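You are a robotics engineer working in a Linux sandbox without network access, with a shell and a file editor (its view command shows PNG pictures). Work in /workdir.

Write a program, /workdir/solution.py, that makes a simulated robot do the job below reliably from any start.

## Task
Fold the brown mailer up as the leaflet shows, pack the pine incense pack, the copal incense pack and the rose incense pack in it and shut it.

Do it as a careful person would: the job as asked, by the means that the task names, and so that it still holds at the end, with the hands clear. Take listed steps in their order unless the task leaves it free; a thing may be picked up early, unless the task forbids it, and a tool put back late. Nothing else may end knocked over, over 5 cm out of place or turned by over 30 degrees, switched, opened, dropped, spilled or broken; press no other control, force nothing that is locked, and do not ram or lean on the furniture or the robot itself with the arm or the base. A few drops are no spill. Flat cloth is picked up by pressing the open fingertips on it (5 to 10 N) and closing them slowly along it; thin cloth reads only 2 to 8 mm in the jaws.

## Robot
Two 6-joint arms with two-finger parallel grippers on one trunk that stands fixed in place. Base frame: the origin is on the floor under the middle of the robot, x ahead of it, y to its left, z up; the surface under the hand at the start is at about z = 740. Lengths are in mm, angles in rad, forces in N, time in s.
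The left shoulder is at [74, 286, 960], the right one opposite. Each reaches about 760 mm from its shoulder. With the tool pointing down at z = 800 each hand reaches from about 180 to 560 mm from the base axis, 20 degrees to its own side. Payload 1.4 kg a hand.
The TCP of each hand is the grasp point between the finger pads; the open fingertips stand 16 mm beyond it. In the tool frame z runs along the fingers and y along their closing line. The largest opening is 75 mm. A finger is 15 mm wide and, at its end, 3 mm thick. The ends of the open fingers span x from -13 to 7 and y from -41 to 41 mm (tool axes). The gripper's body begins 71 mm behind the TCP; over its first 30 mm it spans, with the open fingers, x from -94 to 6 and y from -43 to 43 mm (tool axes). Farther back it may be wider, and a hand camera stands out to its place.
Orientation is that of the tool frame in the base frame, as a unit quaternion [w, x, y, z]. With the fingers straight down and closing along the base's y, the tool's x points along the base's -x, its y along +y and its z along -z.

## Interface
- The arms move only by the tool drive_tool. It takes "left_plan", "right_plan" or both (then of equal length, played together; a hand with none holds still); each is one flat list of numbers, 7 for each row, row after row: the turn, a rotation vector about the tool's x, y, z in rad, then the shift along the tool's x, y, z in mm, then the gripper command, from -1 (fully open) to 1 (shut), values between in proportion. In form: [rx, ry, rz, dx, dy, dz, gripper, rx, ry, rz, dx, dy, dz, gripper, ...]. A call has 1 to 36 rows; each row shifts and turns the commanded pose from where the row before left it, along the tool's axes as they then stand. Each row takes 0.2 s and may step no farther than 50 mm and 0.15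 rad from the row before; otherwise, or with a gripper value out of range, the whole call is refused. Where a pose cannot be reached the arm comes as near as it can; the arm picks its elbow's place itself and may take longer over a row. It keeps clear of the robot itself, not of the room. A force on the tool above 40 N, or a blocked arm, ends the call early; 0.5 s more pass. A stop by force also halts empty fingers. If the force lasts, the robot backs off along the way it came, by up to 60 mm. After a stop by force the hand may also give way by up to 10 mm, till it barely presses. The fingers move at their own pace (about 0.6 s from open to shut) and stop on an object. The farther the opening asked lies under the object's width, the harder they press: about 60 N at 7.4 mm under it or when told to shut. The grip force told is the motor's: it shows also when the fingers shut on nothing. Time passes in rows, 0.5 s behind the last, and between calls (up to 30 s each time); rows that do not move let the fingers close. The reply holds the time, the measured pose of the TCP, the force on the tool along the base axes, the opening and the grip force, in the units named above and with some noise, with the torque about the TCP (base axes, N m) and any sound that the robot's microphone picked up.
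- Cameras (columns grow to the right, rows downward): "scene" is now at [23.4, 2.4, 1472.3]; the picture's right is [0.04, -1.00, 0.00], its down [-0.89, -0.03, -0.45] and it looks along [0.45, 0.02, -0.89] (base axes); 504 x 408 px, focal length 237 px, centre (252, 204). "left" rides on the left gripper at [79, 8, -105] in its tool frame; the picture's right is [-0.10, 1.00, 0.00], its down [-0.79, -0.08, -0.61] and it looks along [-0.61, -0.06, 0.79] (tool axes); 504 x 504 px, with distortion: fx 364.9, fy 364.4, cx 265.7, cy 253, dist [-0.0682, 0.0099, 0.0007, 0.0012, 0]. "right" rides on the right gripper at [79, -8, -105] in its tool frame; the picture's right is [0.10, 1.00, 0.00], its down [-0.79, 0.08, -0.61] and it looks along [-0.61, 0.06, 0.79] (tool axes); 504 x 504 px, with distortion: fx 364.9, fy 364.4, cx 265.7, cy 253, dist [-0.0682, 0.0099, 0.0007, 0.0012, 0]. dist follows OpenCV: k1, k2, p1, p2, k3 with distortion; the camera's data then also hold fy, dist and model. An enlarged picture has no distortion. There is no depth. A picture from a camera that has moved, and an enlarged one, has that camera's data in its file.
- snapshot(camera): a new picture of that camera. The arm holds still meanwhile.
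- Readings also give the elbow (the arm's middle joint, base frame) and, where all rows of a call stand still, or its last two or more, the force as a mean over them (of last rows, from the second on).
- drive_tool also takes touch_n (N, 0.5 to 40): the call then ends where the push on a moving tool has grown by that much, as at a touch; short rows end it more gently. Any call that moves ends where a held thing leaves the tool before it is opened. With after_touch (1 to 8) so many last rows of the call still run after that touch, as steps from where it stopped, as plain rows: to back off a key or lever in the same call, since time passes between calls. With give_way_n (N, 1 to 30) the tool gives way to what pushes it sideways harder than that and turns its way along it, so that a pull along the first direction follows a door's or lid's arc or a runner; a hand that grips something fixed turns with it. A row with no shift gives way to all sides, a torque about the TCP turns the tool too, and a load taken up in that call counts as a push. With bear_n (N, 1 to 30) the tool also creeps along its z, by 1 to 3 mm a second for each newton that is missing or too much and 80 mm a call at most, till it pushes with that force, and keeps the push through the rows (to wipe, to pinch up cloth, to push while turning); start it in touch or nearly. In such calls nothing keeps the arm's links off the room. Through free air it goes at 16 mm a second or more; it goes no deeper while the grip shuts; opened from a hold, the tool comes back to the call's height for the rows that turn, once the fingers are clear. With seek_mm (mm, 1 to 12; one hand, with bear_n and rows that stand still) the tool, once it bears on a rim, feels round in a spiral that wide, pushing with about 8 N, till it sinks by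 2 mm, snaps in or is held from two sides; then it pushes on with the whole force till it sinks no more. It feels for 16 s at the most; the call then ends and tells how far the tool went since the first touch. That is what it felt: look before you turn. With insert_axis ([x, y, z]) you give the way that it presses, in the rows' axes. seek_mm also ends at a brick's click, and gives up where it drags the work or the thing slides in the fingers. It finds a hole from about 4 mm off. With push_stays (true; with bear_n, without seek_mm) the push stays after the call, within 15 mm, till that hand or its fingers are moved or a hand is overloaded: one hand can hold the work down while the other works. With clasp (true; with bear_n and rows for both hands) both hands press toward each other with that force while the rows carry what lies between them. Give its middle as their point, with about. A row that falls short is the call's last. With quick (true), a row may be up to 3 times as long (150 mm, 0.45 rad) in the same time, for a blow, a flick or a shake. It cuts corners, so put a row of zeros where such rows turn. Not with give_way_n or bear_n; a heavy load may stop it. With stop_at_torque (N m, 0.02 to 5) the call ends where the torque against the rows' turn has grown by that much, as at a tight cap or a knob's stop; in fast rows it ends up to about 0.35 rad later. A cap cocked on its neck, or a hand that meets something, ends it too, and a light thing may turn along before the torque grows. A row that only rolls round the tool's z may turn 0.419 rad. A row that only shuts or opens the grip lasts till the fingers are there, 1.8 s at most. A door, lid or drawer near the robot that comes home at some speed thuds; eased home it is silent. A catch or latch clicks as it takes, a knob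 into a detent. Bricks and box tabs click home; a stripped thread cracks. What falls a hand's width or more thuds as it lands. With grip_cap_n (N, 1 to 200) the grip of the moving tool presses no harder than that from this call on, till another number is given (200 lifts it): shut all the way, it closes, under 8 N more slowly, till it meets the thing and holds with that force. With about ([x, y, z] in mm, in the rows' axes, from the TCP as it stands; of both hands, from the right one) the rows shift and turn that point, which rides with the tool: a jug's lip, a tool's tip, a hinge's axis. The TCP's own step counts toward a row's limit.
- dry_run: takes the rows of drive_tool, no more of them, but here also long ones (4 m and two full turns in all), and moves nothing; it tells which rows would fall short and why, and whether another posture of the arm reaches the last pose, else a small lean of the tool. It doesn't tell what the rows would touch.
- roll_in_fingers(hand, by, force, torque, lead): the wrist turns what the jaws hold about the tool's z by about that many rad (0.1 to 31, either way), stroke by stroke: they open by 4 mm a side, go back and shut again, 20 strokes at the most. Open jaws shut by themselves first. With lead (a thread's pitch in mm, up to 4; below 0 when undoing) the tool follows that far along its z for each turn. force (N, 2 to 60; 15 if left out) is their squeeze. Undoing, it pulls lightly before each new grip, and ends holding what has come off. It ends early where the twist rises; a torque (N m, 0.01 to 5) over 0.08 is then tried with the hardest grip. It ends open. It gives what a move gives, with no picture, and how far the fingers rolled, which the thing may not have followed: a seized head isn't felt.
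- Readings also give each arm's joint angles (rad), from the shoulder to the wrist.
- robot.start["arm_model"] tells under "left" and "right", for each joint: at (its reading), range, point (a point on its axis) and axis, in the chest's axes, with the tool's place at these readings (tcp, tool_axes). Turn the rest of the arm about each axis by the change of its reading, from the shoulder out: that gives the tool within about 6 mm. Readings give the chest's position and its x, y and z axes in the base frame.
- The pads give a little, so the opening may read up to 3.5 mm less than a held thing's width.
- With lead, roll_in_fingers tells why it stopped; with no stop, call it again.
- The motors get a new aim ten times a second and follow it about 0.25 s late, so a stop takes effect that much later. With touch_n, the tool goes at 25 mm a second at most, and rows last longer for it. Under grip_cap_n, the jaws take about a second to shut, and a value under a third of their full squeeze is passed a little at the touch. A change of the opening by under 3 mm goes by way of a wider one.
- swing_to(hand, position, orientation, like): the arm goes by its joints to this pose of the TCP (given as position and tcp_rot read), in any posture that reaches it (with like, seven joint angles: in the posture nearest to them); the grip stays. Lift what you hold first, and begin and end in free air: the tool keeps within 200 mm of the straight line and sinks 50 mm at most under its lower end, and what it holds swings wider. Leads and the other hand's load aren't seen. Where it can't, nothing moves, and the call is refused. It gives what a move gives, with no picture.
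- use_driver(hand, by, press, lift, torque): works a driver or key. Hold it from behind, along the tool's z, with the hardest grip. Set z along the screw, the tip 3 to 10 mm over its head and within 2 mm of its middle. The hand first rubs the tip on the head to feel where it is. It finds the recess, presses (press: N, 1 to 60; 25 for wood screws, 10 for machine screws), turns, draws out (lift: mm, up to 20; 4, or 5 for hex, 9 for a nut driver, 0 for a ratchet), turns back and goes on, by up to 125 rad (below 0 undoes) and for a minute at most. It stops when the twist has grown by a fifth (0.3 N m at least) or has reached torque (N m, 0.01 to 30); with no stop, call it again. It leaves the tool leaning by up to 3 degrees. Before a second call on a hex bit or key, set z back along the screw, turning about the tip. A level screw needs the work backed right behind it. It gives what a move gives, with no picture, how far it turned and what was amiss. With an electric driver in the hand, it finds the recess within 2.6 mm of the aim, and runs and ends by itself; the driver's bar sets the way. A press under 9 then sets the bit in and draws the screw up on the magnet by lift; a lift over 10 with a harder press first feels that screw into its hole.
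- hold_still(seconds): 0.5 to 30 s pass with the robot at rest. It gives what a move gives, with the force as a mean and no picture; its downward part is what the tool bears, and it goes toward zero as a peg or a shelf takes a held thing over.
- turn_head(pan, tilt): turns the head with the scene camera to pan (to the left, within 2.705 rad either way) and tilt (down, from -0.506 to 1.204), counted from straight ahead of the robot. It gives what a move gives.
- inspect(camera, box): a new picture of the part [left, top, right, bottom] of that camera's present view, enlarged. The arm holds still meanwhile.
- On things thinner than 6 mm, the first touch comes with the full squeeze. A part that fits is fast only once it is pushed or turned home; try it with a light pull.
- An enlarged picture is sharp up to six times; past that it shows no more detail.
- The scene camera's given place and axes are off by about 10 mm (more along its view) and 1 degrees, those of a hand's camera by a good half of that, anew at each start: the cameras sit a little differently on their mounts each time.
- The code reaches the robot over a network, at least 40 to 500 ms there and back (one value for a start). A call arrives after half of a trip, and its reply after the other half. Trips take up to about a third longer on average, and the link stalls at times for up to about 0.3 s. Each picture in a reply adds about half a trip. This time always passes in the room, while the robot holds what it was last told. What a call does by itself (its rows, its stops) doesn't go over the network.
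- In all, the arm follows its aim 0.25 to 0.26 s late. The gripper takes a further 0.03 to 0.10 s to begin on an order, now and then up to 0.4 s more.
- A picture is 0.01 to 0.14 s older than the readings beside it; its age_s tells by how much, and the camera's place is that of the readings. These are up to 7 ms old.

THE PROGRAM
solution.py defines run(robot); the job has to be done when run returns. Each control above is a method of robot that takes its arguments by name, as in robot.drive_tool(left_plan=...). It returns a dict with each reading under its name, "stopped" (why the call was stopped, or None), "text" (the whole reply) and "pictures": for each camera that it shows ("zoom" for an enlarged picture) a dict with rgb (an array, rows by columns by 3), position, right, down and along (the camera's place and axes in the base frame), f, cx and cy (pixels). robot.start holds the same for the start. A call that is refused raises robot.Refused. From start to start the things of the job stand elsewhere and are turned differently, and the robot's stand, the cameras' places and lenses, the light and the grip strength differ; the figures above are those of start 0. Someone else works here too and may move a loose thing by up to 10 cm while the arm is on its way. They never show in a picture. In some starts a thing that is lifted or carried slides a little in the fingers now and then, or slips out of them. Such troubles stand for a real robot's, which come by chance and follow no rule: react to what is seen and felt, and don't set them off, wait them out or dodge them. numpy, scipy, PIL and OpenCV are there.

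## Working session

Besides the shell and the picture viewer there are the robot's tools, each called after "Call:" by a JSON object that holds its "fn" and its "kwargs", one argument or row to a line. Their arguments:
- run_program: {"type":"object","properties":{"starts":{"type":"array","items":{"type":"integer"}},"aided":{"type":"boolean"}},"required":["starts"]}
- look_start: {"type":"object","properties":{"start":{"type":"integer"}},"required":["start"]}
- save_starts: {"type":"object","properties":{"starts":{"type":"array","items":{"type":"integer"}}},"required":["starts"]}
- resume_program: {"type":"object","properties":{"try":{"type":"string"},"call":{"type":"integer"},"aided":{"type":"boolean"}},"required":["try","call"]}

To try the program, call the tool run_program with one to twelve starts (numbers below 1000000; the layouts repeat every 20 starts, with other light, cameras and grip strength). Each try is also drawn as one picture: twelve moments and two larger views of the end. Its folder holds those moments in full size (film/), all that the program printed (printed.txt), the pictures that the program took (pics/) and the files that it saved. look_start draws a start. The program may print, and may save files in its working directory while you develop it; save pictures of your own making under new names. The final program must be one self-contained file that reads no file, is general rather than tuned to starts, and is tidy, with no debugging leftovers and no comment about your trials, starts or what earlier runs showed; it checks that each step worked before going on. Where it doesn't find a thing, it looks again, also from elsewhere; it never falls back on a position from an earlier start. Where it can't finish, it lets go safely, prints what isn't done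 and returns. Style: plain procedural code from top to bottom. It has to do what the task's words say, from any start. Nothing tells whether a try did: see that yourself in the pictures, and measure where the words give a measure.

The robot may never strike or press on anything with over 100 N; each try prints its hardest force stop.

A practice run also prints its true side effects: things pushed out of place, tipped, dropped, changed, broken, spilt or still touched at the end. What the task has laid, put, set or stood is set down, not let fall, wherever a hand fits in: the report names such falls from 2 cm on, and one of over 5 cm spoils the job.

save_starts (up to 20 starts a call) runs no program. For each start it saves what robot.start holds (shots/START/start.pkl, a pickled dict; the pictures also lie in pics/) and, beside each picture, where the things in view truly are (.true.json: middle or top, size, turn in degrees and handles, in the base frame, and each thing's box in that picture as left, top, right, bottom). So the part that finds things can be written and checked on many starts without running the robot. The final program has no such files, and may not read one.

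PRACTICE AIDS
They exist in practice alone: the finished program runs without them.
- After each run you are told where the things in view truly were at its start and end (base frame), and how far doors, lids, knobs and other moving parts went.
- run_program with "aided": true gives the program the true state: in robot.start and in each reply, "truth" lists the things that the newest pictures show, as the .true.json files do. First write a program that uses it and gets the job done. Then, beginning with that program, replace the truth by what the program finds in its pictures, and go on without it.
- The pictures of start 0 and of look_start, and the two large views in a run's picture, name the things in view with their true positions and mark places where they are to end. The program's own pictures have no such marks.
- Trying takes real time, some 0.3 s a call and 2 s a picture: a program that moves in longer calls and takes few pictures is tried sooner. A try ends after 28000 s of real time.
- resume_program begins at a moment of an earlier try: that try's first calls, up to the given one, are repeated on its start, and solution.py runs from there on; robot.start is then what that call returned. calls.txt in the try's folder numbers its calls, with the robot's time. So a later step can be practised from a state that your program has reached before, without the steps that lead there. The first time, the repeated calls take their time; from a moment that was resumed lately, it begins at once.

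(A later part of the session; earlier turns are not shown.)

```bash
cd /workdir && cat src/f_fold.py
```

```text
# ---------------------------------------------------------------- folding: shared means
# Places and directions are written for the left side and mirrored for the right.

CREASE_STIFFNESS = 0.064
PINCH_PRESS = 24.0
HOLD_PRESS = 24.0
NOTCH = 122, 131
ASLANT = 320.0, 48.0
STRAIGHT = 376.0
TURNED = vec(385, 5, 110)


def mirrored(side, point):
    return vec(*point) * (1, SIDE[side], 1)


def mirrored_axes(side, R):
    return frame(mirrored(side, R[:, 2]), mirrored(side, R[:, 0]))


def leaning(side, lean, towards, camera):
    """Tool axes of a hand that leans from upright towards a compass direction (0: the lid, 90: its own side),
    with the camera towards another."""
    return frame(-mirrored(side, (sin(lean) * cos(towards), sin(lean) * sin(towards), cos(lean))),
                 mirrored(side, (cos(camera), sin(camera), 0)))


def box_goal(rig, tip, R, gap=0.0, force=NO_FORCE):
    spin = rz(rig["box"][2])
    return in_room(rig["box"], tip), spin @ R, gap, spin @ force


def tip_in_box(rig, hand):
    return in_box(rig["box"], tip_pose(rig, hand)[0])


def set_after(angle):
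    """The angle to which a crease springs back from a fold."""
    return float(np.clip(min(0.66 * angle - 12, 0.5 * angle - 2), 0, 71))


def crease_moment(name, rest, angle):
    """What it takes (N mm) to hold a crease that rests at one angle at another."""
    _, crease, outward, outline = PANELS[name]
    ends = [p @ vec(outward[1], outward[0]) for p in np.array(outline) if abs((p - crease) @ outward) < 0.1]
    return CREASE_STIFFNESS * np.ptp(ends) * max(angle - max(rest, set_after(angle)), 0)


def above(goal, height):
    """The same pose without force, drawn back along the fingers until it is this high over the table."""
    tip, R, gap, _ = goal
    return tip - R[:, 2] * (TABLE + height - tip[2]) / -R[2, 2], R, gap, NO_FORCE


def lifted(goal, height):
    return vec(*goal[0][:2], TABLE + height), goal[1], goal[2], NO_FORCE


def behind_lid(rig, hand):
    """While the blank lies aslant, its raised lid stands between the left hand's side and the floor."""
    return hand == "left" and 20 < rig["box"][2] < 80 and rig["folds"]["back"] > 25


def hold_down(rig, hand, point, R, press=HOLD_PRESS, hover=14):
    """Pin the mailer to the table with shut fingertips."""
    goal = box_goal(rig, (*point, CARD + 3), R)
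    travel(rig, **{hand: lifted(goal, 190 if behind_lid(rig, hand) else min(110, rig["goal"][hand][0][2] - TABLE))})
    drive(rig, **{hand: [lifted(goal, hover)]})
    settle(rig, hand)
    rig["hold"] = hand, goal, press
    drive(rig, 70, **{hand: [goal, holding(rig, NO_FORCE)]})


def holding(rig, push):
    """The holding hand's goal while the other hand pushes the mailer with this force."""
    _, (tip, R, gap, _), press = rig["hold"]
    return tip, R, gap, vec(-0.7 * push[0], -0.7 * push[1], -press)


def drive_held(rig, speed, hand, path, **options):
    return drive(rig, speed, **options, **{hand: path, rig["hold"][0]: [holding(rig, goal[3]) for goal in path]})


def let_go(rig, height=110, gap=0.0):
    hand, goal, _ = rig.pop("hold")
    free = goal[0], goal[1], gap, NO_FORCE
    drive(rig, 150, **{hand: [goal, free, lifted(free, 20), lifted(free, 190 if behind_lid(rig, hand) else height)]})


def stand_aside(rig, *hands):
    """The hands go out of the head camera's way, turning only once they are past the lid."""
    near = {hand: 170 - SIDE[hand] * in_box(rig["box"], rig["goal"][hand][0])[1] for hand in hands or SIDE}
    if max(near.values()) > 40 and rig["folds"]["back"] > 70 and abs(rig["box"][2]) < 30:
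        drive(rig, 220, **{hand: [moved(rig, hand, rig["goal"][hand], (0, max(way, 0), 0))] for hand, way in near.items()})
    travel(rig, **{hand: (vec(330, rig["box"][1] / 2 + 340 * SIDE[hand], 900 + 40 * behind_lid(rig, hand)), rx(-20 * SIDE[hand]) @ DOWN, rig["goal"][hand][2], NO_FORCE)
                   for hand in near})


def slide(rig, target):
    """Two fingertips on the table, one in the notch behind either back ear, take the blank along to a place (x, y, turn)."""
    start = rig["box"]

    def place(share):
        return start + (target - start) * (share ** (2.0 if target[0] > start[0] else 0.6), share, share)

    def tips(hand, share, lean, press=0, pull=0, out=0):
        notch, R = mirrored(hand, (NOTCH[0], NOTCH[1] + out, 0)), leaning(hand, lean, 100 + lean, 100 + lean)
        ahead = in_room(place(share), notch) - in_room(place(max(share - 0.1, 0)), notch)
        ahead /= max(np.linalg.norm(ahead), 0.7)
        return in_room(place(share), notch) + ahead * pull * 1.3 - R[:, 0] * (4, 4, 0), R, 0.0, ahead * pull - (0, 0, press)

    leans = {hand: next((lean for lean in range(5, 42, 3) if all(reachable(hand, tips(hand, share, lean), 0.28) for share in (0, 0.5, 1))), 42)
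             for hand in SIDE}

    def both(share, *args):
        return {hand: tips(hand, share, lean, *args) for hand, lean in leans.items()}

    travel(rig, **{hand: lifted(goal, 80) for hand, goal in both(0, 0, 0, 14).items()})
    drive(rig, 160, **{hand: [lifted(goal, 12)] for hand, goal in both(0, 0, 0, 14).items()})
    settle(rig, *SIDE)
    drive(rig, 60, **{hand: [both(0, 4, 0, 14)[hand], both(0, 4, 0, -3)[hand]] for hand in SIDE})
    drive(rig, 70, pause=1, **{hand: [both(share, 4, 3.2, -3)[hand] for share in np.linspace(0.1, 1, 8)] for hand in SIDE})
    DEBUG("   slide", start, target, leans, [tip_pose(rig, hand)[0] - rig["goal"][hand][0] for hand in SIDE], live(rig))
    rig["box"] = np.array(target, float)
    drive(rig, 140, **{hand: [goal, lifted(goal, 20), lifted(goal, 80)] for hand, goal in both(1, 0, 1, 4).items()})


def pinch_up(rig, side, name, edge, outward, camera, lean, roll, squeeze):
    """Raise a flat flap: one fingertip pins its crease, the other pinches its edge, and the hand rolls; tells if the pinch held."""
    out, span, wide = vec(*outward, 0), 69.0, 75.0
    upright = frame(-vec(*vec(*camera) * sin(lean), cos(lean)), (*camera, 0))

    def rolled(angle, gap, press, rise=0, inwards=0):
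        spin = turn(np.cross(out, (0, 0, 1)), angle)
        inner = vec(*edge, CARD + rise) - out * (span + 2.5 if angle < 0 else span - 1)
        return box_goal(rig, mirrored(side, inner + spin @ out * (gap or span - 3) / 2),
                        mirrored_axes(side, spin @ upright), gap, mirrored(side, -inwards * out - (0, 0, press)))

    over = rolled(-2.5, wide, 0)
    travel(rig, **{side: above(over, 60)})
    drive(rig, **{side: [above(over, 9)]})
    settle(rig, side)
    drive(rig, 70, **{side: [over, rolled(-2.5, wide, PINCH_PRESS), rolled(-2.5, wide, PINCH_PRESS, 0, 4)]})
    angles, gaps = np.linspace(4, roll, 7), [grip(rig, side, 0.0, squeeze)]
    for part in (angles[:3], angles[3:]):
        drive(rig, 55, **{side: [rolled(a, 0.0, PINCH_PRESS - 3) for a in part]})
        gaps.append(rig["read"][side + "_opening"])
        if gaps[-1] < span - 10:
            break
    DEBUG("   pinch gaps", gaps, live(rig))
    rest = set_after(part[-1])
    drive(rig, 140, **{side: [rolled((part[-1] + rest) / 2, 0.0, PINCH_PRESS), rolled(rest, 0.0, 10)]})
    grip(rig, side, wide)
    last = rolled(rest, wide, 0, 2)
    drive(rig, 140, cap=200, **{side: [last, above(last, 100)]})
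    rig["folds"][name] = rest * (gaps[-1] >= span - 10)
    return gaps[-1] >= span - 10


def push_goal(rig, folds, name, spot, R, moment, lever, riding=(0, 0), clear=0.0):
    """Where shut fingertips push a panel at a flat spot, and with what force.

    While the panel lies flatter than riding[1] degrees its edge, at spot, rides on the fingers riding[0] behind their tips."""
    outward, normal = panel_directions(folds, name)
    back, face = panel_directions(dict(folds, **{name: max(folds[name], riding[1])}), name)
    stand_off = CARD / 2 + clear + 6.3 * abs(face @ R[:, 0]) + 2.7 * abs(face @ R[:, 1])
    tip = on_panel(folds, name, (*spot, CARD / 2)) - riding[0] * back - stand_off * face
    return box_goal(rig, tip, R, 0.0, 0.7 * moment / lever * normal)


def push_fold(rig, hand, name, goal_at, target):
    """Push a panel round to the target angle and ease it back; goal_at gives the hand's goal for an angle and a moment."""
    rest = rig["folds"][name]
    path = [goal_at(a, crease_moment(name, rest, a)) for a in np.linspace(rest, target, int((target - rest) / 12) + 2)]
    drive_held(rig, 90, hand, path)
    goal, normal = path[-1], unit(path[-1][0] - goal_at(target - 2, crease_moment(name, rest, target))[0])
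    for _ in range(3):
        short = (goal[0] - tip_pose(rig, hand)[0]) @ normal
        DEBUG("   push", name, "short %.1f" % short, "miss", in_box(rig["box"], goal[0]) - tip_in_box(rig, hand), rig["read"][hand + "_force"], goal[3])
        if short < 3:
            break
        goal = (*goal[:3], goal[3] + normal * min(0.3 * short, 3))
        drive_held(rig, 90, hand, [goal])
    PEEK(rig, hand)
    rest = max(rest, set_after(target))
    angles = np.linspace(target, rest - 7, int((target - rest) / 15) + 2)[1:]
    drive_held(rig, 160, hand, [goal_at(a, 0.6 * crease_moment(name, rest, a)) for a in angles])
    rig["folds"][name] = rest


def moved(rig, side, goal, step):
    """A goal without force, shifted by a step in the mailer's axes."""
    return goal[0] + rz(rig["box"][2]) @ mirrored(side, step), goal[1], goal[2], NO_FORCE


# ---------------------------------------------------------------- folding the tray

def lift_strip(rig, side):
    return pinch_up(rig, side, side + " inner", (-26, 260), (0, 1), (-1, 0), 14, 48, 10)


def lift_front(rig):
    hand = "left" if rig["box"][1] > -12 else "right"
    return pinch_up(rig, hand, "front", (-118.5, -60 * SIDE[hand]), (-1, 0), (0, 1), 12, 40, 14)


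def lid_corner_goal(rig, side, angle, moment):
    """Shut fingertips under the lid as it carries the back wall along: at its far corner, where there is most room,
    then nearer to the wall, so that the lid itself bends less."""
    u, v = np.interp(angle, (50, 92), (211, 145)), np.interp(angle, (35, 95), (84, -15))
    folds = dict(rig["folds"], back=angle, lid=moment * (u - 118.7) / (u - 47.5) / 18)
    return push_goal(rig, folds, "lid", (u, v * SIDE[side]), leaning(side, np.interp(angle, (6, 28), (58, 75)), 50, 130),
                     moment, u - 50, clear=np.interp(angle, (25, 80), (7, 2)))


def reach_under_lid(rig, side, angle):
    start = lid_corner_goal(rig, side, angle, 0)
    outside = moved(rig, side, start, (30, 42, 4))
    travel(rig, **{side: lifted(outside, max(110, outside[0][2] - TABLE))})
    drive(rig, 160, **{side: [moved(rig, side, outside, (0, 0, 10))]})
    settle(rig, side)
    drive(rig, 100, **{side: [outside, start]})


def push_lid_up(rig, side, target):
    push_fold(rig, side, "back", lambda angle, moment: lid_corner_goal(rig, side, angle, moment), target)
    drive(rig, 200, **{side: [moved(rig, side, rig["goal"][side], (40, 75, 0))]})


def lift_back(rig):
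    """Pressing the raised front wall flat tips the blank, so that the other hand gets under the lid and pushes it up."""
    angle = max(rig["folds"]["back"], 6.0)
    if angle < 12:
        hold_down(rig, "right", (-90, -30), leaning("right", 24, 110, 120), 8, 28)
        reach_under_lid(rig, "left", angle); PEEK(rig, 0)
        let_go(rig, 40)
    hold_down(rig, "right", (-9, -88), leaning("right", 43, 140, 130), 19, 24)
    if angle >= 12:
        reach_under_lid(rig, "left", angle)
    rig["folds"]["back"] = angle
    push_lid_up(rig, "left", 117)
    let_go(rig)


def push_front(rig, side, target):
    """One push on the front wall from outside, as deep under its edge as the fingers get."""
    depth = min(71 * sin(rig["folds"]["front"]) - 3, 23)

    def goal_at(angle, moment):
        return push_goal(rig, dict(rig["folds"], front=angle), "front", (-118.5, -74), ry(-13) @ rz(-90) @ DOWN, moment,
                         71 - depth * (angle > 64), (depth, 64))

    outside = moved(rig, side, goal_at(rig["folds"]["front"], 0), (-8 - 0.45 * depth, 0, 0))
    travel(rig, **{side: lifted(outside, 100)})
    drive(rig, 140, **{side: [moved(rig, side, outside, (0, 0, 14))]})
    settle(rig, side)
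    drive(rig, 80, **{side: [outside]})
    push_fold(rig, side, "front", goal_at, target)
    outside = moved(rig, side, rig["goal"][side], (-10, 0, 0))
    drive(rig, 200, **{side: [outside, lifted(outside, 100)]})


def push_ear(rig, side, wall, target):
    """Turn an ear in, from under its edge."""
    name, end = "%s %s ear" % (side, wall), {"front": -1, "back": 1}[wall]
    R = leaning(side, 46, 109, 160) if wall == "back" else leaning(side, 38, 82, 186)

    def goal_at(angle, moment):
        return push_goal(rig, dict(rig["folds"], **{name: angle}), name, (end * 89, 153 * SIDE[side]), R, moment,
                         43 - 16 * (angle > 50), (16, 50))

    start = goal_at(rig["folds"][name], 0)
    outside = moved(rig, side, start, (0, 26, 0))
    travel(rig, **{side: lifted(outside, 110)})
    drive(rig, 160, **{side: [outside]})
    settle(rig, side)
    drive(rig, 90, **{side: [start]})
    push_fold(rig, side, name, goal_at, target)
    outside = moved(rig, side, rig["goal"][side], (0, 22, 5))
    drive(rig, 200, **{side: [outside, above(outside, 110)]})


# The roll of a side wall: the folds of outer wall, top and inner wall; how far from its crease one fingertip touches
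# the inner wall; the hand's lean and opening; the force that it exerts (inwards, upwards).
ROLL = np.array([
    (0, 0, 8, 51, 36, 0, 0, 0), (12, 4, 22, 48, 40, 0, 0.3, 0.6), (30, 8, 36, 48, 47, 20, 0.8, 0.7),
    (46, 9, 40, 52, 53, 75, 1.2, 0.3), (62, 10, 45, 55, 55, 75, 1.5, -0.5), (74, 14, 56, 56, 48, 75, 1.2, -1.5),
    (80, 20, 72, 56, 33, 68, 1.3, -2.8), (83, 26, 86, 55, 26, 59, 1.3, -3.2), (85, 32, 100, 53, 15, 46, 1, -3),
    (88, 42, 113, 50, 3, 28, 0, -1), (90, 70, 107, 48, 0, 12, 0, 0)])


def roll_goal(rig, side, outer, top, inner, reach, lean, gap, inwards, upwards):
    folds = dict(rig["folds"], **{side + " outer": outer, side + " top": top, side + " inner": inner})
    R = rx(-lean * SIDE[side]) @ DOWN
    touch = on_panel(folds, side + " inner", (-31, (191.1 + reach) * SIDE[side], -2.5 * (outer + top + inner < 140)))
    return box_goal(rig, touch + R[:, 1] * SIDE[side] * gap / 2, R, gap, mirrored(side, (0, -inwards, upwards))), folds


def roll_side(rig, side):
    """Raise the outer wall and roll the inner one over the ears until its tab clicks into the floor."""
    path = [roll_goal(rig, side, *row)[0] for row in ROLL]
    outside = moved(rig, side, lifted(path[0], 7), (0, 28, 0))
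    travel(rig, **{side: lifted(outside, 70)})
    drive(rig, 140, **{side: [lifted(outside, 14)]})
    settle(rig, side)
    drive(rig, 70, **{side: [outside, path[0]]})
    drive_held(rig, 70, side, path[1:])
    DEBUG("   roll miss", in_box(rig["box"], path[-1][0]) - tip_in_box(rig, side), live(rig))

    def seated(height, gap, press, tilt=14):
        return box_goal(rig, mirrored(side, (-32, 110, height)), ry(tilt) @ DOWN, gap, vec(0, 0, -press))

    clicks = rig["clicks"]
    drive_held(rig, 70, side, [seated(26, 8.8, 0), seated(7, 8.8, 10)])
    for press in (20, 26, 31):
        drive_held(rig, 60, side, [seated(7, 8.8, press)], pause=1)
        DEBUG("   press", press, tip_in_box(rig, side), rig["read"][side + "_force"], live(rig))
        if rig["clicks"] > clicks and press > 20:
            break
    rig["folds"].update({"%s %s" % (side, name): 90.0 for name in ("outer", "top", "inner", "front ear", "back ear")})
    drive_held(rig, 120, side, [seated(12, 8.8, 0), seated(16, 26, 0), seated(40, 26, 0, 0), seated(110, 26, 0, -10)])
    return rig["clicks"] > clicks


def front_grip(rig, inner=-47.5, gap=0.0, force=NO_FORCE):
    """Upright jaws astride the front wall, the inner fingertip on the floor."""
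    return box_goal(rig, (inner - gap / 2, 20, CARD + 2), frame((0, 0, -1), (0, 1, 0)), gap, vec(*force))


def keep_front(rig, hand):
    """The hand has the front wall in its jaws: it tells where the mailer is and holds it from now on."""
    drive(rig, 100, pause=1, **{hand: [front_grip(rig, force=(0, 0, -14))]})
    tip, R = tip_pose(rig, hand)
    spin = np.degrees(rotvec(R @ rig["goal"][hand][1].T)[2])
    rig["box"] = vec(*(tip + rz(spin) @ (in_room(rig["box"], (0, 0, 0)) - rig["goal"][hand][0]))[:2], rig["box"][2] + spin)
    DEBUG("   box", rig["box"], rig["read"][hand + "_opening"], live(rig))
    rig["hold"] = hand, front_grip(rig), 20


def square_front(rig):
    """Shut the jaws on the leaning front wall, so that its ears snap under the side walls' tops."""
    over = front_grip(rig, -36, 72.0)
    travel(rig, left=lifted(over, 100))
    settle(rig, "left")
    drive(rig, 110, left=[over, front_grip(rig, -36, 72.0, (0, 0, -8))])
    drive(rig, 35, cap=200, left=[front_grip(rig, -42, 40.0, (-1, 0, -12)), front_grip(rig, -45, 22.0, (-2, 0, -18))])
    for twist, press in ((5, 25), (8, 29), (11, 32), (13, 32)):
        drive(rig, 45, pause=2, left=[front_grip(rig, force=(-twist, 0, -press))])
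        tilt = np.degrees(np.arcsin((tip_pose(rig, "left")[1][:, 2] @ rz(rig["box"][2]))[0]))
        DEBUG("   square", twist, "tilt %.1f" % tilt, tip_in_box(rig, "left"), rig["read"]["left_opening"], live(rig))
        if tilt < 3 and rig["read"]["left_opening"] < 5:
            break
    rig["folds"]["front"] = 90.0
    keep_front(rig, "left")


def open_on_front(rig):
    return front_grip(rig, -33.5, min(28.0 + 90 * cos(rig["folds"]["front"]), 75.0))


def take_front(rig, hand):
    over = open_on_front(rig)
    if behind_lid(rig, hand):
        travel(rig, **{hand: lifted(over, 190)})
    travel(rig, **{hand: lifted(over, 100)})
    settle(rig, hand)
    drive(rig, 130, **{hand: [lifted(over, 12)]})
    drive(rig, 60, **{hand: [lifted(front_grip(rig, -42, 10.0), 12)]})
    if not 1 < grip(rig, hand, 0.0) < 9:
        raise Stopped("the front wall isn't in the jaws")
    keep_front(rig, hand)


def leave_front(rig):
    hand, goal, _ = rig.pop("hold")
    drive(rig, 110, **{hand: [goal, lifted(open_on_front(rig), 12), lifted(open_on_front(rig), 110)]})


def carry(rig, *places):
    """Carry the mailer by its front wall through some places (x, y, turn)."""
    hand, places = rig["hold"][0], (rig["box"], *places)
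    way = [lifted(front_grip({"box": a + (b - a) * share}), CARD + 9) for a, b in zip(places, places[1:]) for share in np.linspace(0, 1, 7)]
    drive(rig, 110, **{hand: way})
    settle(rig, hand)
    rig["box"] = np.array(places[-1], float)
    keep_front(rig, hand)


def over_lid(rig, u, gap):
    """The left hand above the upright lid of the mailer that is turned to the left."""
    return in_room(rig["box"], (u, 10, 252)), ry(-24) @ DOWN, gap, NO_FORCE


def square_back(rig):
    """With the lid to the left, push the back wall upright until its ears snap under the side walls' tops."""
    def pusher(u, force=0):
        return box_goal(rig, (u, -5, 63), leaning("left", 82, 0, 90), 0.0, vec(-force, 0, 0))

    start = 62 + 63 / np.tan(np.radians(rig["folds"]["back"] - 6))
    behind = max(start + 70, 80 + 228 * cos(rig["folds"]["back"] - 6))
    drive(rig, 220, left=[over_lid(rig, behind, 0.0)])
    travel(rig, left=lifted(pusher(behind), 130))
    drive(rig, 160, left=[lifted(pusher(behind - 20), 70), pusher(start + 10)])
    settle(rig, "left")
    drive(rig, 70, left=[pusher(start), pusher(68, 4)], right=[front_grip(rig, force=(0, 0, -28))])
    for force in (13, 18, 22, 26, 30):
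        drive(rig, 70, pause=1, left=[pusher(54, force)], right=[front_grip(rig, force=(0.2 * force, 0, -28))])
        width = (tip_in_box(rig, "left") - tip_in_box(rig, "right"))[0]
        DEBUG("   square", force, "width %.1f" % width, tip_in_box(rig, "left"), tip_in_box(rig, "right"), live(rig))
        if width < 96:
            break
    rig["folds"]["back"] = 90.0
    drive(rig, 160, left=[pusher(56), pusher(90), lifted(pusher(130), 130)], right=[front_grip(rig, force=(0, 0, -14))])
```

```bash
cd /workdir && cat src/e_track.py src/h_pack.py
```

```text
# ---------------------------------------------------------------- following the mailer as it is folded

def rim_points(step=6.0):
    """For each panel, flat points along its outline (which runs clockwise) and their outward directions."""
    rims = {}
    for name, (_, _, _, outline) in PANELS.items():
        corners, points, outward = np.array(outline, float), [], []
        for a, b in zip(corners, np.roll(corners, -1, 0)):
            length = np.linalg.norm(b - a)
            tx, ty = (b - a) / length
            for s in np.arange(4, length - 3.9, step):
                points.append((*(a + vec(tx, ty) * s), CARD / 2))
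                outward.append((-ty, tx, 0))
        rims[name] = np.array(points), np.array(outward)
    return rims


RIMS = rim_points()


def shadow_of(view, box, folds):
    """The pixels that the mailer covers."""
    mask = np.zeros(view["light"].shape, np.uint8)
    for name, (R, t) in placings(folds).items():
        outline = np.array(PANELS[name][3])
        for z in (0, CARD):
            corners = project(view, in_room(box, np.c_[outline, np.full(len(outline), z)] @ R.T + t))
            cv2.fillPoly(mask, [np.round(16 * corners).astype(np.int32)], 1, shift=4)
    return mask


def skyline_edges(view, box, folds, reach):
    """Where the mailer's outline meets the table in a picture: for each panel its flat points, their pixels and normals."""
    mask, kinds, edges = (shadow_of(view, box, folds) | view["hidden"]).astype(np.float32), card_map(view), {}
    steps = np.arange(-reach - 5, reach + 5.1, 0.5)
    for name, (R, t) in placings(folds).items():
        flat, outward = RIMS[name]

        def pixels(points):
            return project(view, in_room(box, points @ R.T + t))

        at = pixels(flat)
        along = unit(pixels(flat + np.cross((0, 0, 1), outward)) - at + 1e-9)
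        across = pixels(flat + outward) - at
        across = unit(across - along * (across * along).sum(1, keepdims=True) + 1e-9)
        flat = flat + np.sign(((pixels(flat + (0, 0, 1)) - at) * across).sum(1))[:, None] * (0, 0, CARD / 2)
        at = pixels(flat)
        line = at[:, None] + across[:, None] * steps[None, :, None]
        red, kind = sample(view["red"], line), sample(kinds, line, 0)
        fits = np.where((kind[:, 3:-17] > 0.5) & (kind[:, 20:] < -0.5), np.nan_to_num(red[:, 8:-12] - red[:, 12:-8]), 0)
        found = (fits.max(1) > 0.08) & (sum(sample(mask, at + k * across, 1) for k in (3, 6, 9)) < 0.3)
        edges[name] = flat[found], (at + across * steps[10:-10][fits.argmax(1), None])[found], across[found]
    return edges


def skyline_misses(view, box, folds, edges):
    return np.concatenate([edge_misses(view, box, (edges[name][0] @ R.T + t, *edges[name][1:]))
                           for name, (R, t) in placings(folds).items()])


def arms_in(rig, view):
    """The pixels that the arms and their plate cover."""
    plate = project(view, np.array([(x, y, 852) for x, y in ((172, -450), (172, 450), (40, 450), (40, -450))], float))
    mask = cv2.fillPoly(np.zeros(view["light"].shape, np.uint8), [plate.astype(np.int32)], 1)
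    for hand in SIDE:
        tip, R = tip_pose(rig, hand)
        links = links_at(hand, joints_for(hand, tip - R @ TIP, R))
        joints = [t + L @ point for (L, t), point in zip(links, JOINT_POINT)][1:]
        parts = [(a, b, 52) for a, b in zip(joints, joints[1:] + [tip + R @ (-44, 0, -110)])]
        parts += [(tip + R @ (0, y, -8), tip + R @ (x, y, -90), 16) for x in (0, -40, -80) for y in np.linspace(-0.5, 0.5, 3) * rig["goal"][hand][2]]
        for a, b, radius in parts + [(tip + R @ (0, 0, -140), tip + R @ (85, 0, -129), 26)]:
            for point in np.linspace(a, b, 9):
                size = radius * view["f"][0] / max((point - view["p"]) @ view["R"][:, 2], 100)
                cv2.circle(mask, tuple(int(x) for x in project(view, point)), int(size), 1, -1)
    return mask > 0


def card_or_not(view):
    """+1 where a pixel is card, -1 where it is surely something else, 0 where it is too dark to tell or hidden."""
    return np.where(card_map(view) > 0, 1, np.where(view["light"] > 4.2, -1, card_map(view))) * ~view["hidden"]


def search_mailer(view, box, folds):
    """Rough place of the partly folded mailer when it isn't where it was thought to be."""
    kinds, tries = cv2.resize(card_or_not(view).astype(np.float32), None, fx=0.25, fy=0.25, interpolation=cv2.INTER_AREA), []
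    for spin in range(-48, 49, 6):
        shape = cv2.resize(shadow_of(view, box + (0, 0, spin), folds).astype(np.float32), kinds.shape[::-1], interpolation=cv2.INTER_AREA)
        _, best, _, corner = cv2.minMaxLoc(cv2.matchTemplate(np.pad(kinds, 32), shape, cv2.TM_CCORR))
        middle = project(view, in_room(box, (0, 0, 30))) + 4 * (np.array(corner) - 32)
        tries.append((best, (*on_plane(view, middle, TABLE + 30)[0, :2], box[2] + spin)))
    return vec(*max(tries)[1])


def fit_mailer(view, box, folds, unsure):
    """The mailer's place and the folds that best explain a picture, and the share of their outline that isn't card."""
    kinds = card_or_not(view)
    hollow = project(view, in_room(box, [(u, v, z) for u in (-40, 44) for v in (-104, 104) for z in (0, 56)]))
    hollow = cv2.fillConvexPoly(np.zeros(kinds.shape, np.uint8), cv2.convexHull(hollow.astype(np.int32)), 1) > 0
    kinds[hollow & (view["red"] > -0.29)] = 1
    names = list(unsure) + [name for name in folds if name not in unsure and name != "floor"]
    start = np.r_[box, [folds[name] for name in names]]
    spread = np.r_[100, 100, 100, [15] * len(unsure), [2] * (len(names) - len(unsure))]

    def state(x):
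        return x[:3], dict(folds, **dict(zip(names, x[3:])))

    def overlap(x):
        return kinds[shadow_of(view, *state(x)) > 0].sum() - 1.5 * abs(x - start).sum() - 3 * (((x - start) / spread) ** 2).sum()

    def search(x, order):
        for scale in (1, 0.5, 0.25):
            for k in order:
                tries = np.arange(-3, 4) * (8, 8, 3)[k] if k < 3 else np.arange(-3, 4) * 12 if scale < 1 else np.r_[0, np.arange(-6, 115, 12) - x[k]]
                x = max((x + np.eye(len(x))[k] * scale * move for move in tries), key=overlap)
        return x

    def refine(x):
        for reach in (16, 8, 3):
            edges, before = skyline_edges(view, *state(x), reach), np.where(spread > 2, x, start)
            x = least_squares(lambda x: np.r_[skyline_misses(view, *state(x[1:]), edges) + x[0], (x[1:] - before) / spread, 3 * x[0]],
                              np.r_[0, x], loss="soft_l1", f_scale=reach / 6, max_nfev=6).x[1:]
        return x

    hinges = list(range(3, 3 + len(unsure)))
    x = max(refine(search(start, hinges)), refine(search(start, [0, 1, 2] + hinges)), key=overlap)
    x = max(x, refine(search(x, hinges + [0, 1, 2])), key=overlap)
    inside = cv2.erode(shadow_of(view, *state(x)), np.ones((5, 5), np.uint8)) > 0
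    return *state(x), (kinds[inside] < 0).mean()


def locate(rig, *unsure):
    """Measure the place of the partly folded mailer anew, and the folds named."""
    for half_width in (310, 420):
        view = look_down(rig, in_room(rig["box"], (30, 0, 40)), half_width)
        view["hidden"] = arms_in(rig, view)
        start = rig["box"] if half_width == 310 else search_mailer(view, rig["box"], rig["folds"])
        box, folds, missed = fit_mailer(view, start, rig["folds"], unsure)
        DEBUG("   locate", box - rig["box"], {name: round(folds[name]) for name in (*unsure, "back", "lid")}, "missed %.3f" % missed); KEEP(rig, view, unsure)
        if missed < 0.025:
            break
    if missed > 0.045:
        raise Failed("the mailer isn't seen in the shape that it should have")
    rig["box"] = box
    rig["folds"].update({name: folds[name] for name in (*unsure, "back", "lid")})


# ---------------------------------------------------------------- moving packs

PACK_GRIP = 14.0
PACK_OFFSET = 10.0
PACK_GAP = 56.0


def pack_goal(hand, place, lean, height, gap, back=0.0):
    """Jaws across a pack, the camera on the robot's side, the hand leaning back along the pack."""
    heading = (place[2] + 20 * SIDE[hand] + 90) % 180 - 90 - 20 * SIDE[hand]
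    return in_room((*place[:2], heading), (PACK_OFFSET - back, 0, height)), rz(heading) @ ry(-lean) @ DOWN, gap, NO_FORCE


def lean_for(hand, *places):
    """The least lean with which a hand reaches packs at all these places; None if there is none."""
    for lean in sorted(range(-24, 52, 4), key=abs):
        if all(reachable(hand, pack_goal(hand, place, lean, height, 0.0)) for place in places for height in (4, 95)):
            return lean


def holds_pack(rig, hand):
    return abs(rig["read"][hand + "_opening"] - PACK[1]) < 6


def pick_pack(rig, hand, place, lean):
    """Pick a pack up if the hand's camera finds it where it was seen."""
    travel(rig, pause=1, **{hand: pack_goal(hand, place, lean, 90, PACK_GAP, 40)})
    view = look(rig, hand)
    seen, match = fit_pack(view, pack_map(view), place)
    DEBUG("   pack", place, lean, seen - place, "%.2f" % match)
    if match < 0.4:
        return False
    drive(rig, 160, **{hand: [pack_goal(hand, seen, lean, 30, PACK_GAP)]})
    settle(rig, hand)
    drive(rig, 100, **{hand: [pack_goal(hand, seen, lean, 4, PACK_GAP)]})
    grip(rig, hand, 0.0, PACK_GRIP)
    gap = 0.0 if holds_pack(rig, hand) else PACK_GAP
    grip(rig, hand, gap) if gap else None
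    drive(rig, 140, pause=1, **{hand: [pack_goal(hand, seen, lean, 70, gap)]})
    return holds_pack(rig, hand)


def move_pack(rig, hand, place, target):
    lean = lean_for(hand, place, target)
    if lean is not None and pick_pack(rig, hand, place, lean):
        drive(rig, 180, **{hand: [pack_goal(hand, target, lean, 60, 0.0), pack_goal(hand, target, lean, 26, 0.0)]})
        settle(rig, hand)
        drive(rig, 80, **{hand: [pack_goal(hand, target, lean, 4, 0.0)]})
        grip(rig, hand, 50.0)
        drive(rig, 180, **{hand: [pack_goal(hand, target, lean, 90, 50.0)]})
        return True


def patch(place, *outline):
    """The cells of the table's plan inside an outline that is given in a place's axes."""
    corners = (in_room(place, np.c_[np.array(outline), np.zeros(len(outline))]) - PLAN[0, 0])[:, :2] / PLAN_STEP
    return cv2.fillPoly(np.zeros(PLAN.shape[:2], np.uint8), [np.round(corners).astype(np.int32)], 1) > 0


def oblong(place, length, width):
    return patch(place, *[(x * length / 2, y * width / 2) for x, y in ((1, 1), (1, -1), (-1, -1), (-1, 1))])


def grown(cells, by):
    return cv2.distanceTransform((~cells).astype(np.uint8), cv2.DIST_L2, 3) * PLAN_STEP <= by


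def blank_patch(box, up_to=300):
    half = HALF_OUTLINE[HALF_OUTLINE[:, 0] < up_to]
    return patch(box, *half, *half[::-1] * (1, -1))


def strange_things(rig, view, packs):
    """Where something else than bare table, the mailer or a pack is seen."""
    r, g, b = off_green(view)
    bare = plan_of(view, ((abs(r - g) < 0.11) & (abs(r - b) < 0.16) & (g < 0.55)) | (shadow_of(view, rig["box"], rig["folds"]) > 0), 0, 0) > 0.5
    for place in packs:
        bare |= oblong(place, PACK[0] + 16, PACK[1] + 16)
    strange = grown(~grown(bare, 9), 9)
    hidden = PLAN[0, :, 0] < 216
    strange[:, hidden] = strange[:, [hidden.sum()]]
    return strange


def working_room(start, y):
    """The part of the table that the blank and the low hands sweep if it is folded at this y."""
    aslant, straight = vec(ASLANT[0], y, ASLANT[1]), vec(STRAIGHT, y, 0)
    legs = ((start, aslant, 300), (aslant, aslant * (1, 1, 0), 120), (aslant * (1, 1, 0), straight, 120))
    swept = np.any([blank_patch(a + (b - a) * share, up_to) for a, b, up_to in legs for share in np.linspace(0, 1, 9)], 0)
    hands = oblong(straight - (20, 0, 0), 70, 580) | oblong((415, y + 270, 0), 120, 150) | grown(oblong(TURNED, 8, 8), 140)
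    return swept, swept | hands


def free_spot(hand, place, taken, room):
    """Where to lay a pack: far from the working room, clear of what is taken, within the hand's easy reach."""
    clear = cv2.distanceTransform((~room).astype(np.uint8), cv2.DIST_L2, 3) * PLAN_STEP
    away = np.linalg.norm((PLAN - shoulder(hand))[..., :2], axis=-1)
    far = np.linalg.norm(PLAN[..., :2] - place[:2], axis=-1)
    middle, spots = PLAN[30, 30], []
    for heading in (0, -15, 15, -30, 30):
        body = oblong((*middle[:2], heading), PACK[0] + 4, PACK[1] + 4)[:61, :61].astype(np.uint8)
        jaws = body | oblong((*middle[:2], heading), 60, PACK_GAP + 14)[:61, :61]
        margin = cv2.erode(clear, body)
        cost = 0.8 * np.maximum(away - 495, 0) + 0.5 * np.maximum(290 - PLAN[..., 0], 0) + 0.03 * far + 0.2 * abs(heading) - np.minimum(margin, 70)
        cost[(margin < 8) | (cv2.dilate(taken.astype(np.uint8), jaws) > 0) | (PLAN[..., 0] < 230) | (away > 600)] = np.inf
        spots += [(cost.flat[k], (*PLAN.reshape(-1, 3)[k, :2], heading)) for k in np.argsort(cost, None)[:12] if cost.flat[k] < np.inf]
    return next((vec(*spot) for _, spot in sorted(spots) if lean_for(hand, place, vec(*spot)) is not None), None)


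def hand_for(rig, place):
    return "left" if place[1] > rig["box"][1] else "right"


def pack_moves(rig, packs, strange, room, thrifty):
    """The moves that take the packs out of the working room, the outer ones first; None if they find no place."""
    places, moves = sorted(packs, key=lambda place: -abs(place[1] - rig["box"][1])), []
    for k, place in enumerate(places):
        if thrifty and not (oblong(place, PACK[0] + 6, PACK[1] + 6) & room).any():
            continue
        others = [oblong(other, *PACK[:2] + 8) for other in places[:k] + places[k + 1:]]
        places[k] = free_spot(hand_for(rig, place), place, np.any(others + [strange], 0), room)
        if places[k] is None:
            return None
        moves.append((hand_for(rig, place), place, places[k]))
    return moves


def plan_room(rig, view, packs):
    """The handiest y at which the blank can be folded, and the moves of packs that this takes."""
    strange, plans = strange_things(rig, view, packs), []
    for y in np.arange(-90, 71, 10.0):
        swept, room = working_room(rig["box"], y)
        trouble = 0.25 * abs(y - np.clip(rig["box"][1] + 20, -40, 20)) + (swept & strange & ~grown(blank_patch(rig["box"]), 12)).sum()
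        for thrifty in (True, False):
            moves = pack_moves(rig, packs, strange, room, thrifty)
            if moves is not None:
                plans.append((trouble + sum(8 + 3 * max(abs(lean_for(hand, spot)) - 12, 0) for hand, _, spot in moves), y, moves))
    if not plans:
        raise Failed("there is no room to fold the mailer")
    return min(plans, key=lambda plan: plan[0])[1:]


def find_packs(rig, count):
    """The head's view of the table and the packs that lie on it; a second look is made with the arms elsewhere."""
    for wider in (0, 60):
        travel(rig, pause=1, **{hand: park_pose(hand, wider) for hand in SIDE})
        view = look_down(rig, vec(400, rig["box"][1], TABLE), 600)
        packs = packs_in(view)[:count]
        if len(packs) == count:
            break
    return view, packs


def put_pack(rig, hand, layer, lean):
    """The hand leans towards the front wall, so that its wrist keeps clear of the upright lid."""
    R = ry(-9 if hand == "right" else -19) @ rz(-90) @ ry(-lean) @ DOWN

    def inside(height, gap):
        return above(box_goal(rig, (5, -PACK_OFFSET, low), R, gap), height)

    low = CARD + 4 + PACK[2] * layer + (11, 7, 7)[layer]
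    drive(rig, 180, **{hand: [lifted(rig["goal"][hand], 100)]})
    if hand == "left":
        u, v, _ = in_box(rig["box"], rig["goal"][hand][0])
        drive(rig, 180, left=[moved(rig, hand, rig["goal"][hand], (0, max(290 - v, 0) * (u > -70), 0))])
    travel(rig, 180, **{hand: moved(rig, "left", inside(100, 0.0), (-70, 0, 0) if hand == "right" else (-40, 280, 0))})
    look(rig, hand)
    drive(rig, 160, **{hand: [moved(rig, "left", inside(100, 0.0), (-25, 0, 0)), inside(100, 0.0)]})
    settle(rig, hand)
    drive(rig, 90, **{hand: [inside(low, 0.0)]})
    DEBUG("   put", tip_in_box(rig, hand), rig["read"][hand + "_opening"], live(rig))
    held = holds_pack(rig, hand)
    grip(rig, hand, 43.0)
    drive(rig, 120, **{hand: [inside(100, 43.0), moved(rig, "left", inside(100, 43.0), (-50, 0, 0))]})
    return held
```

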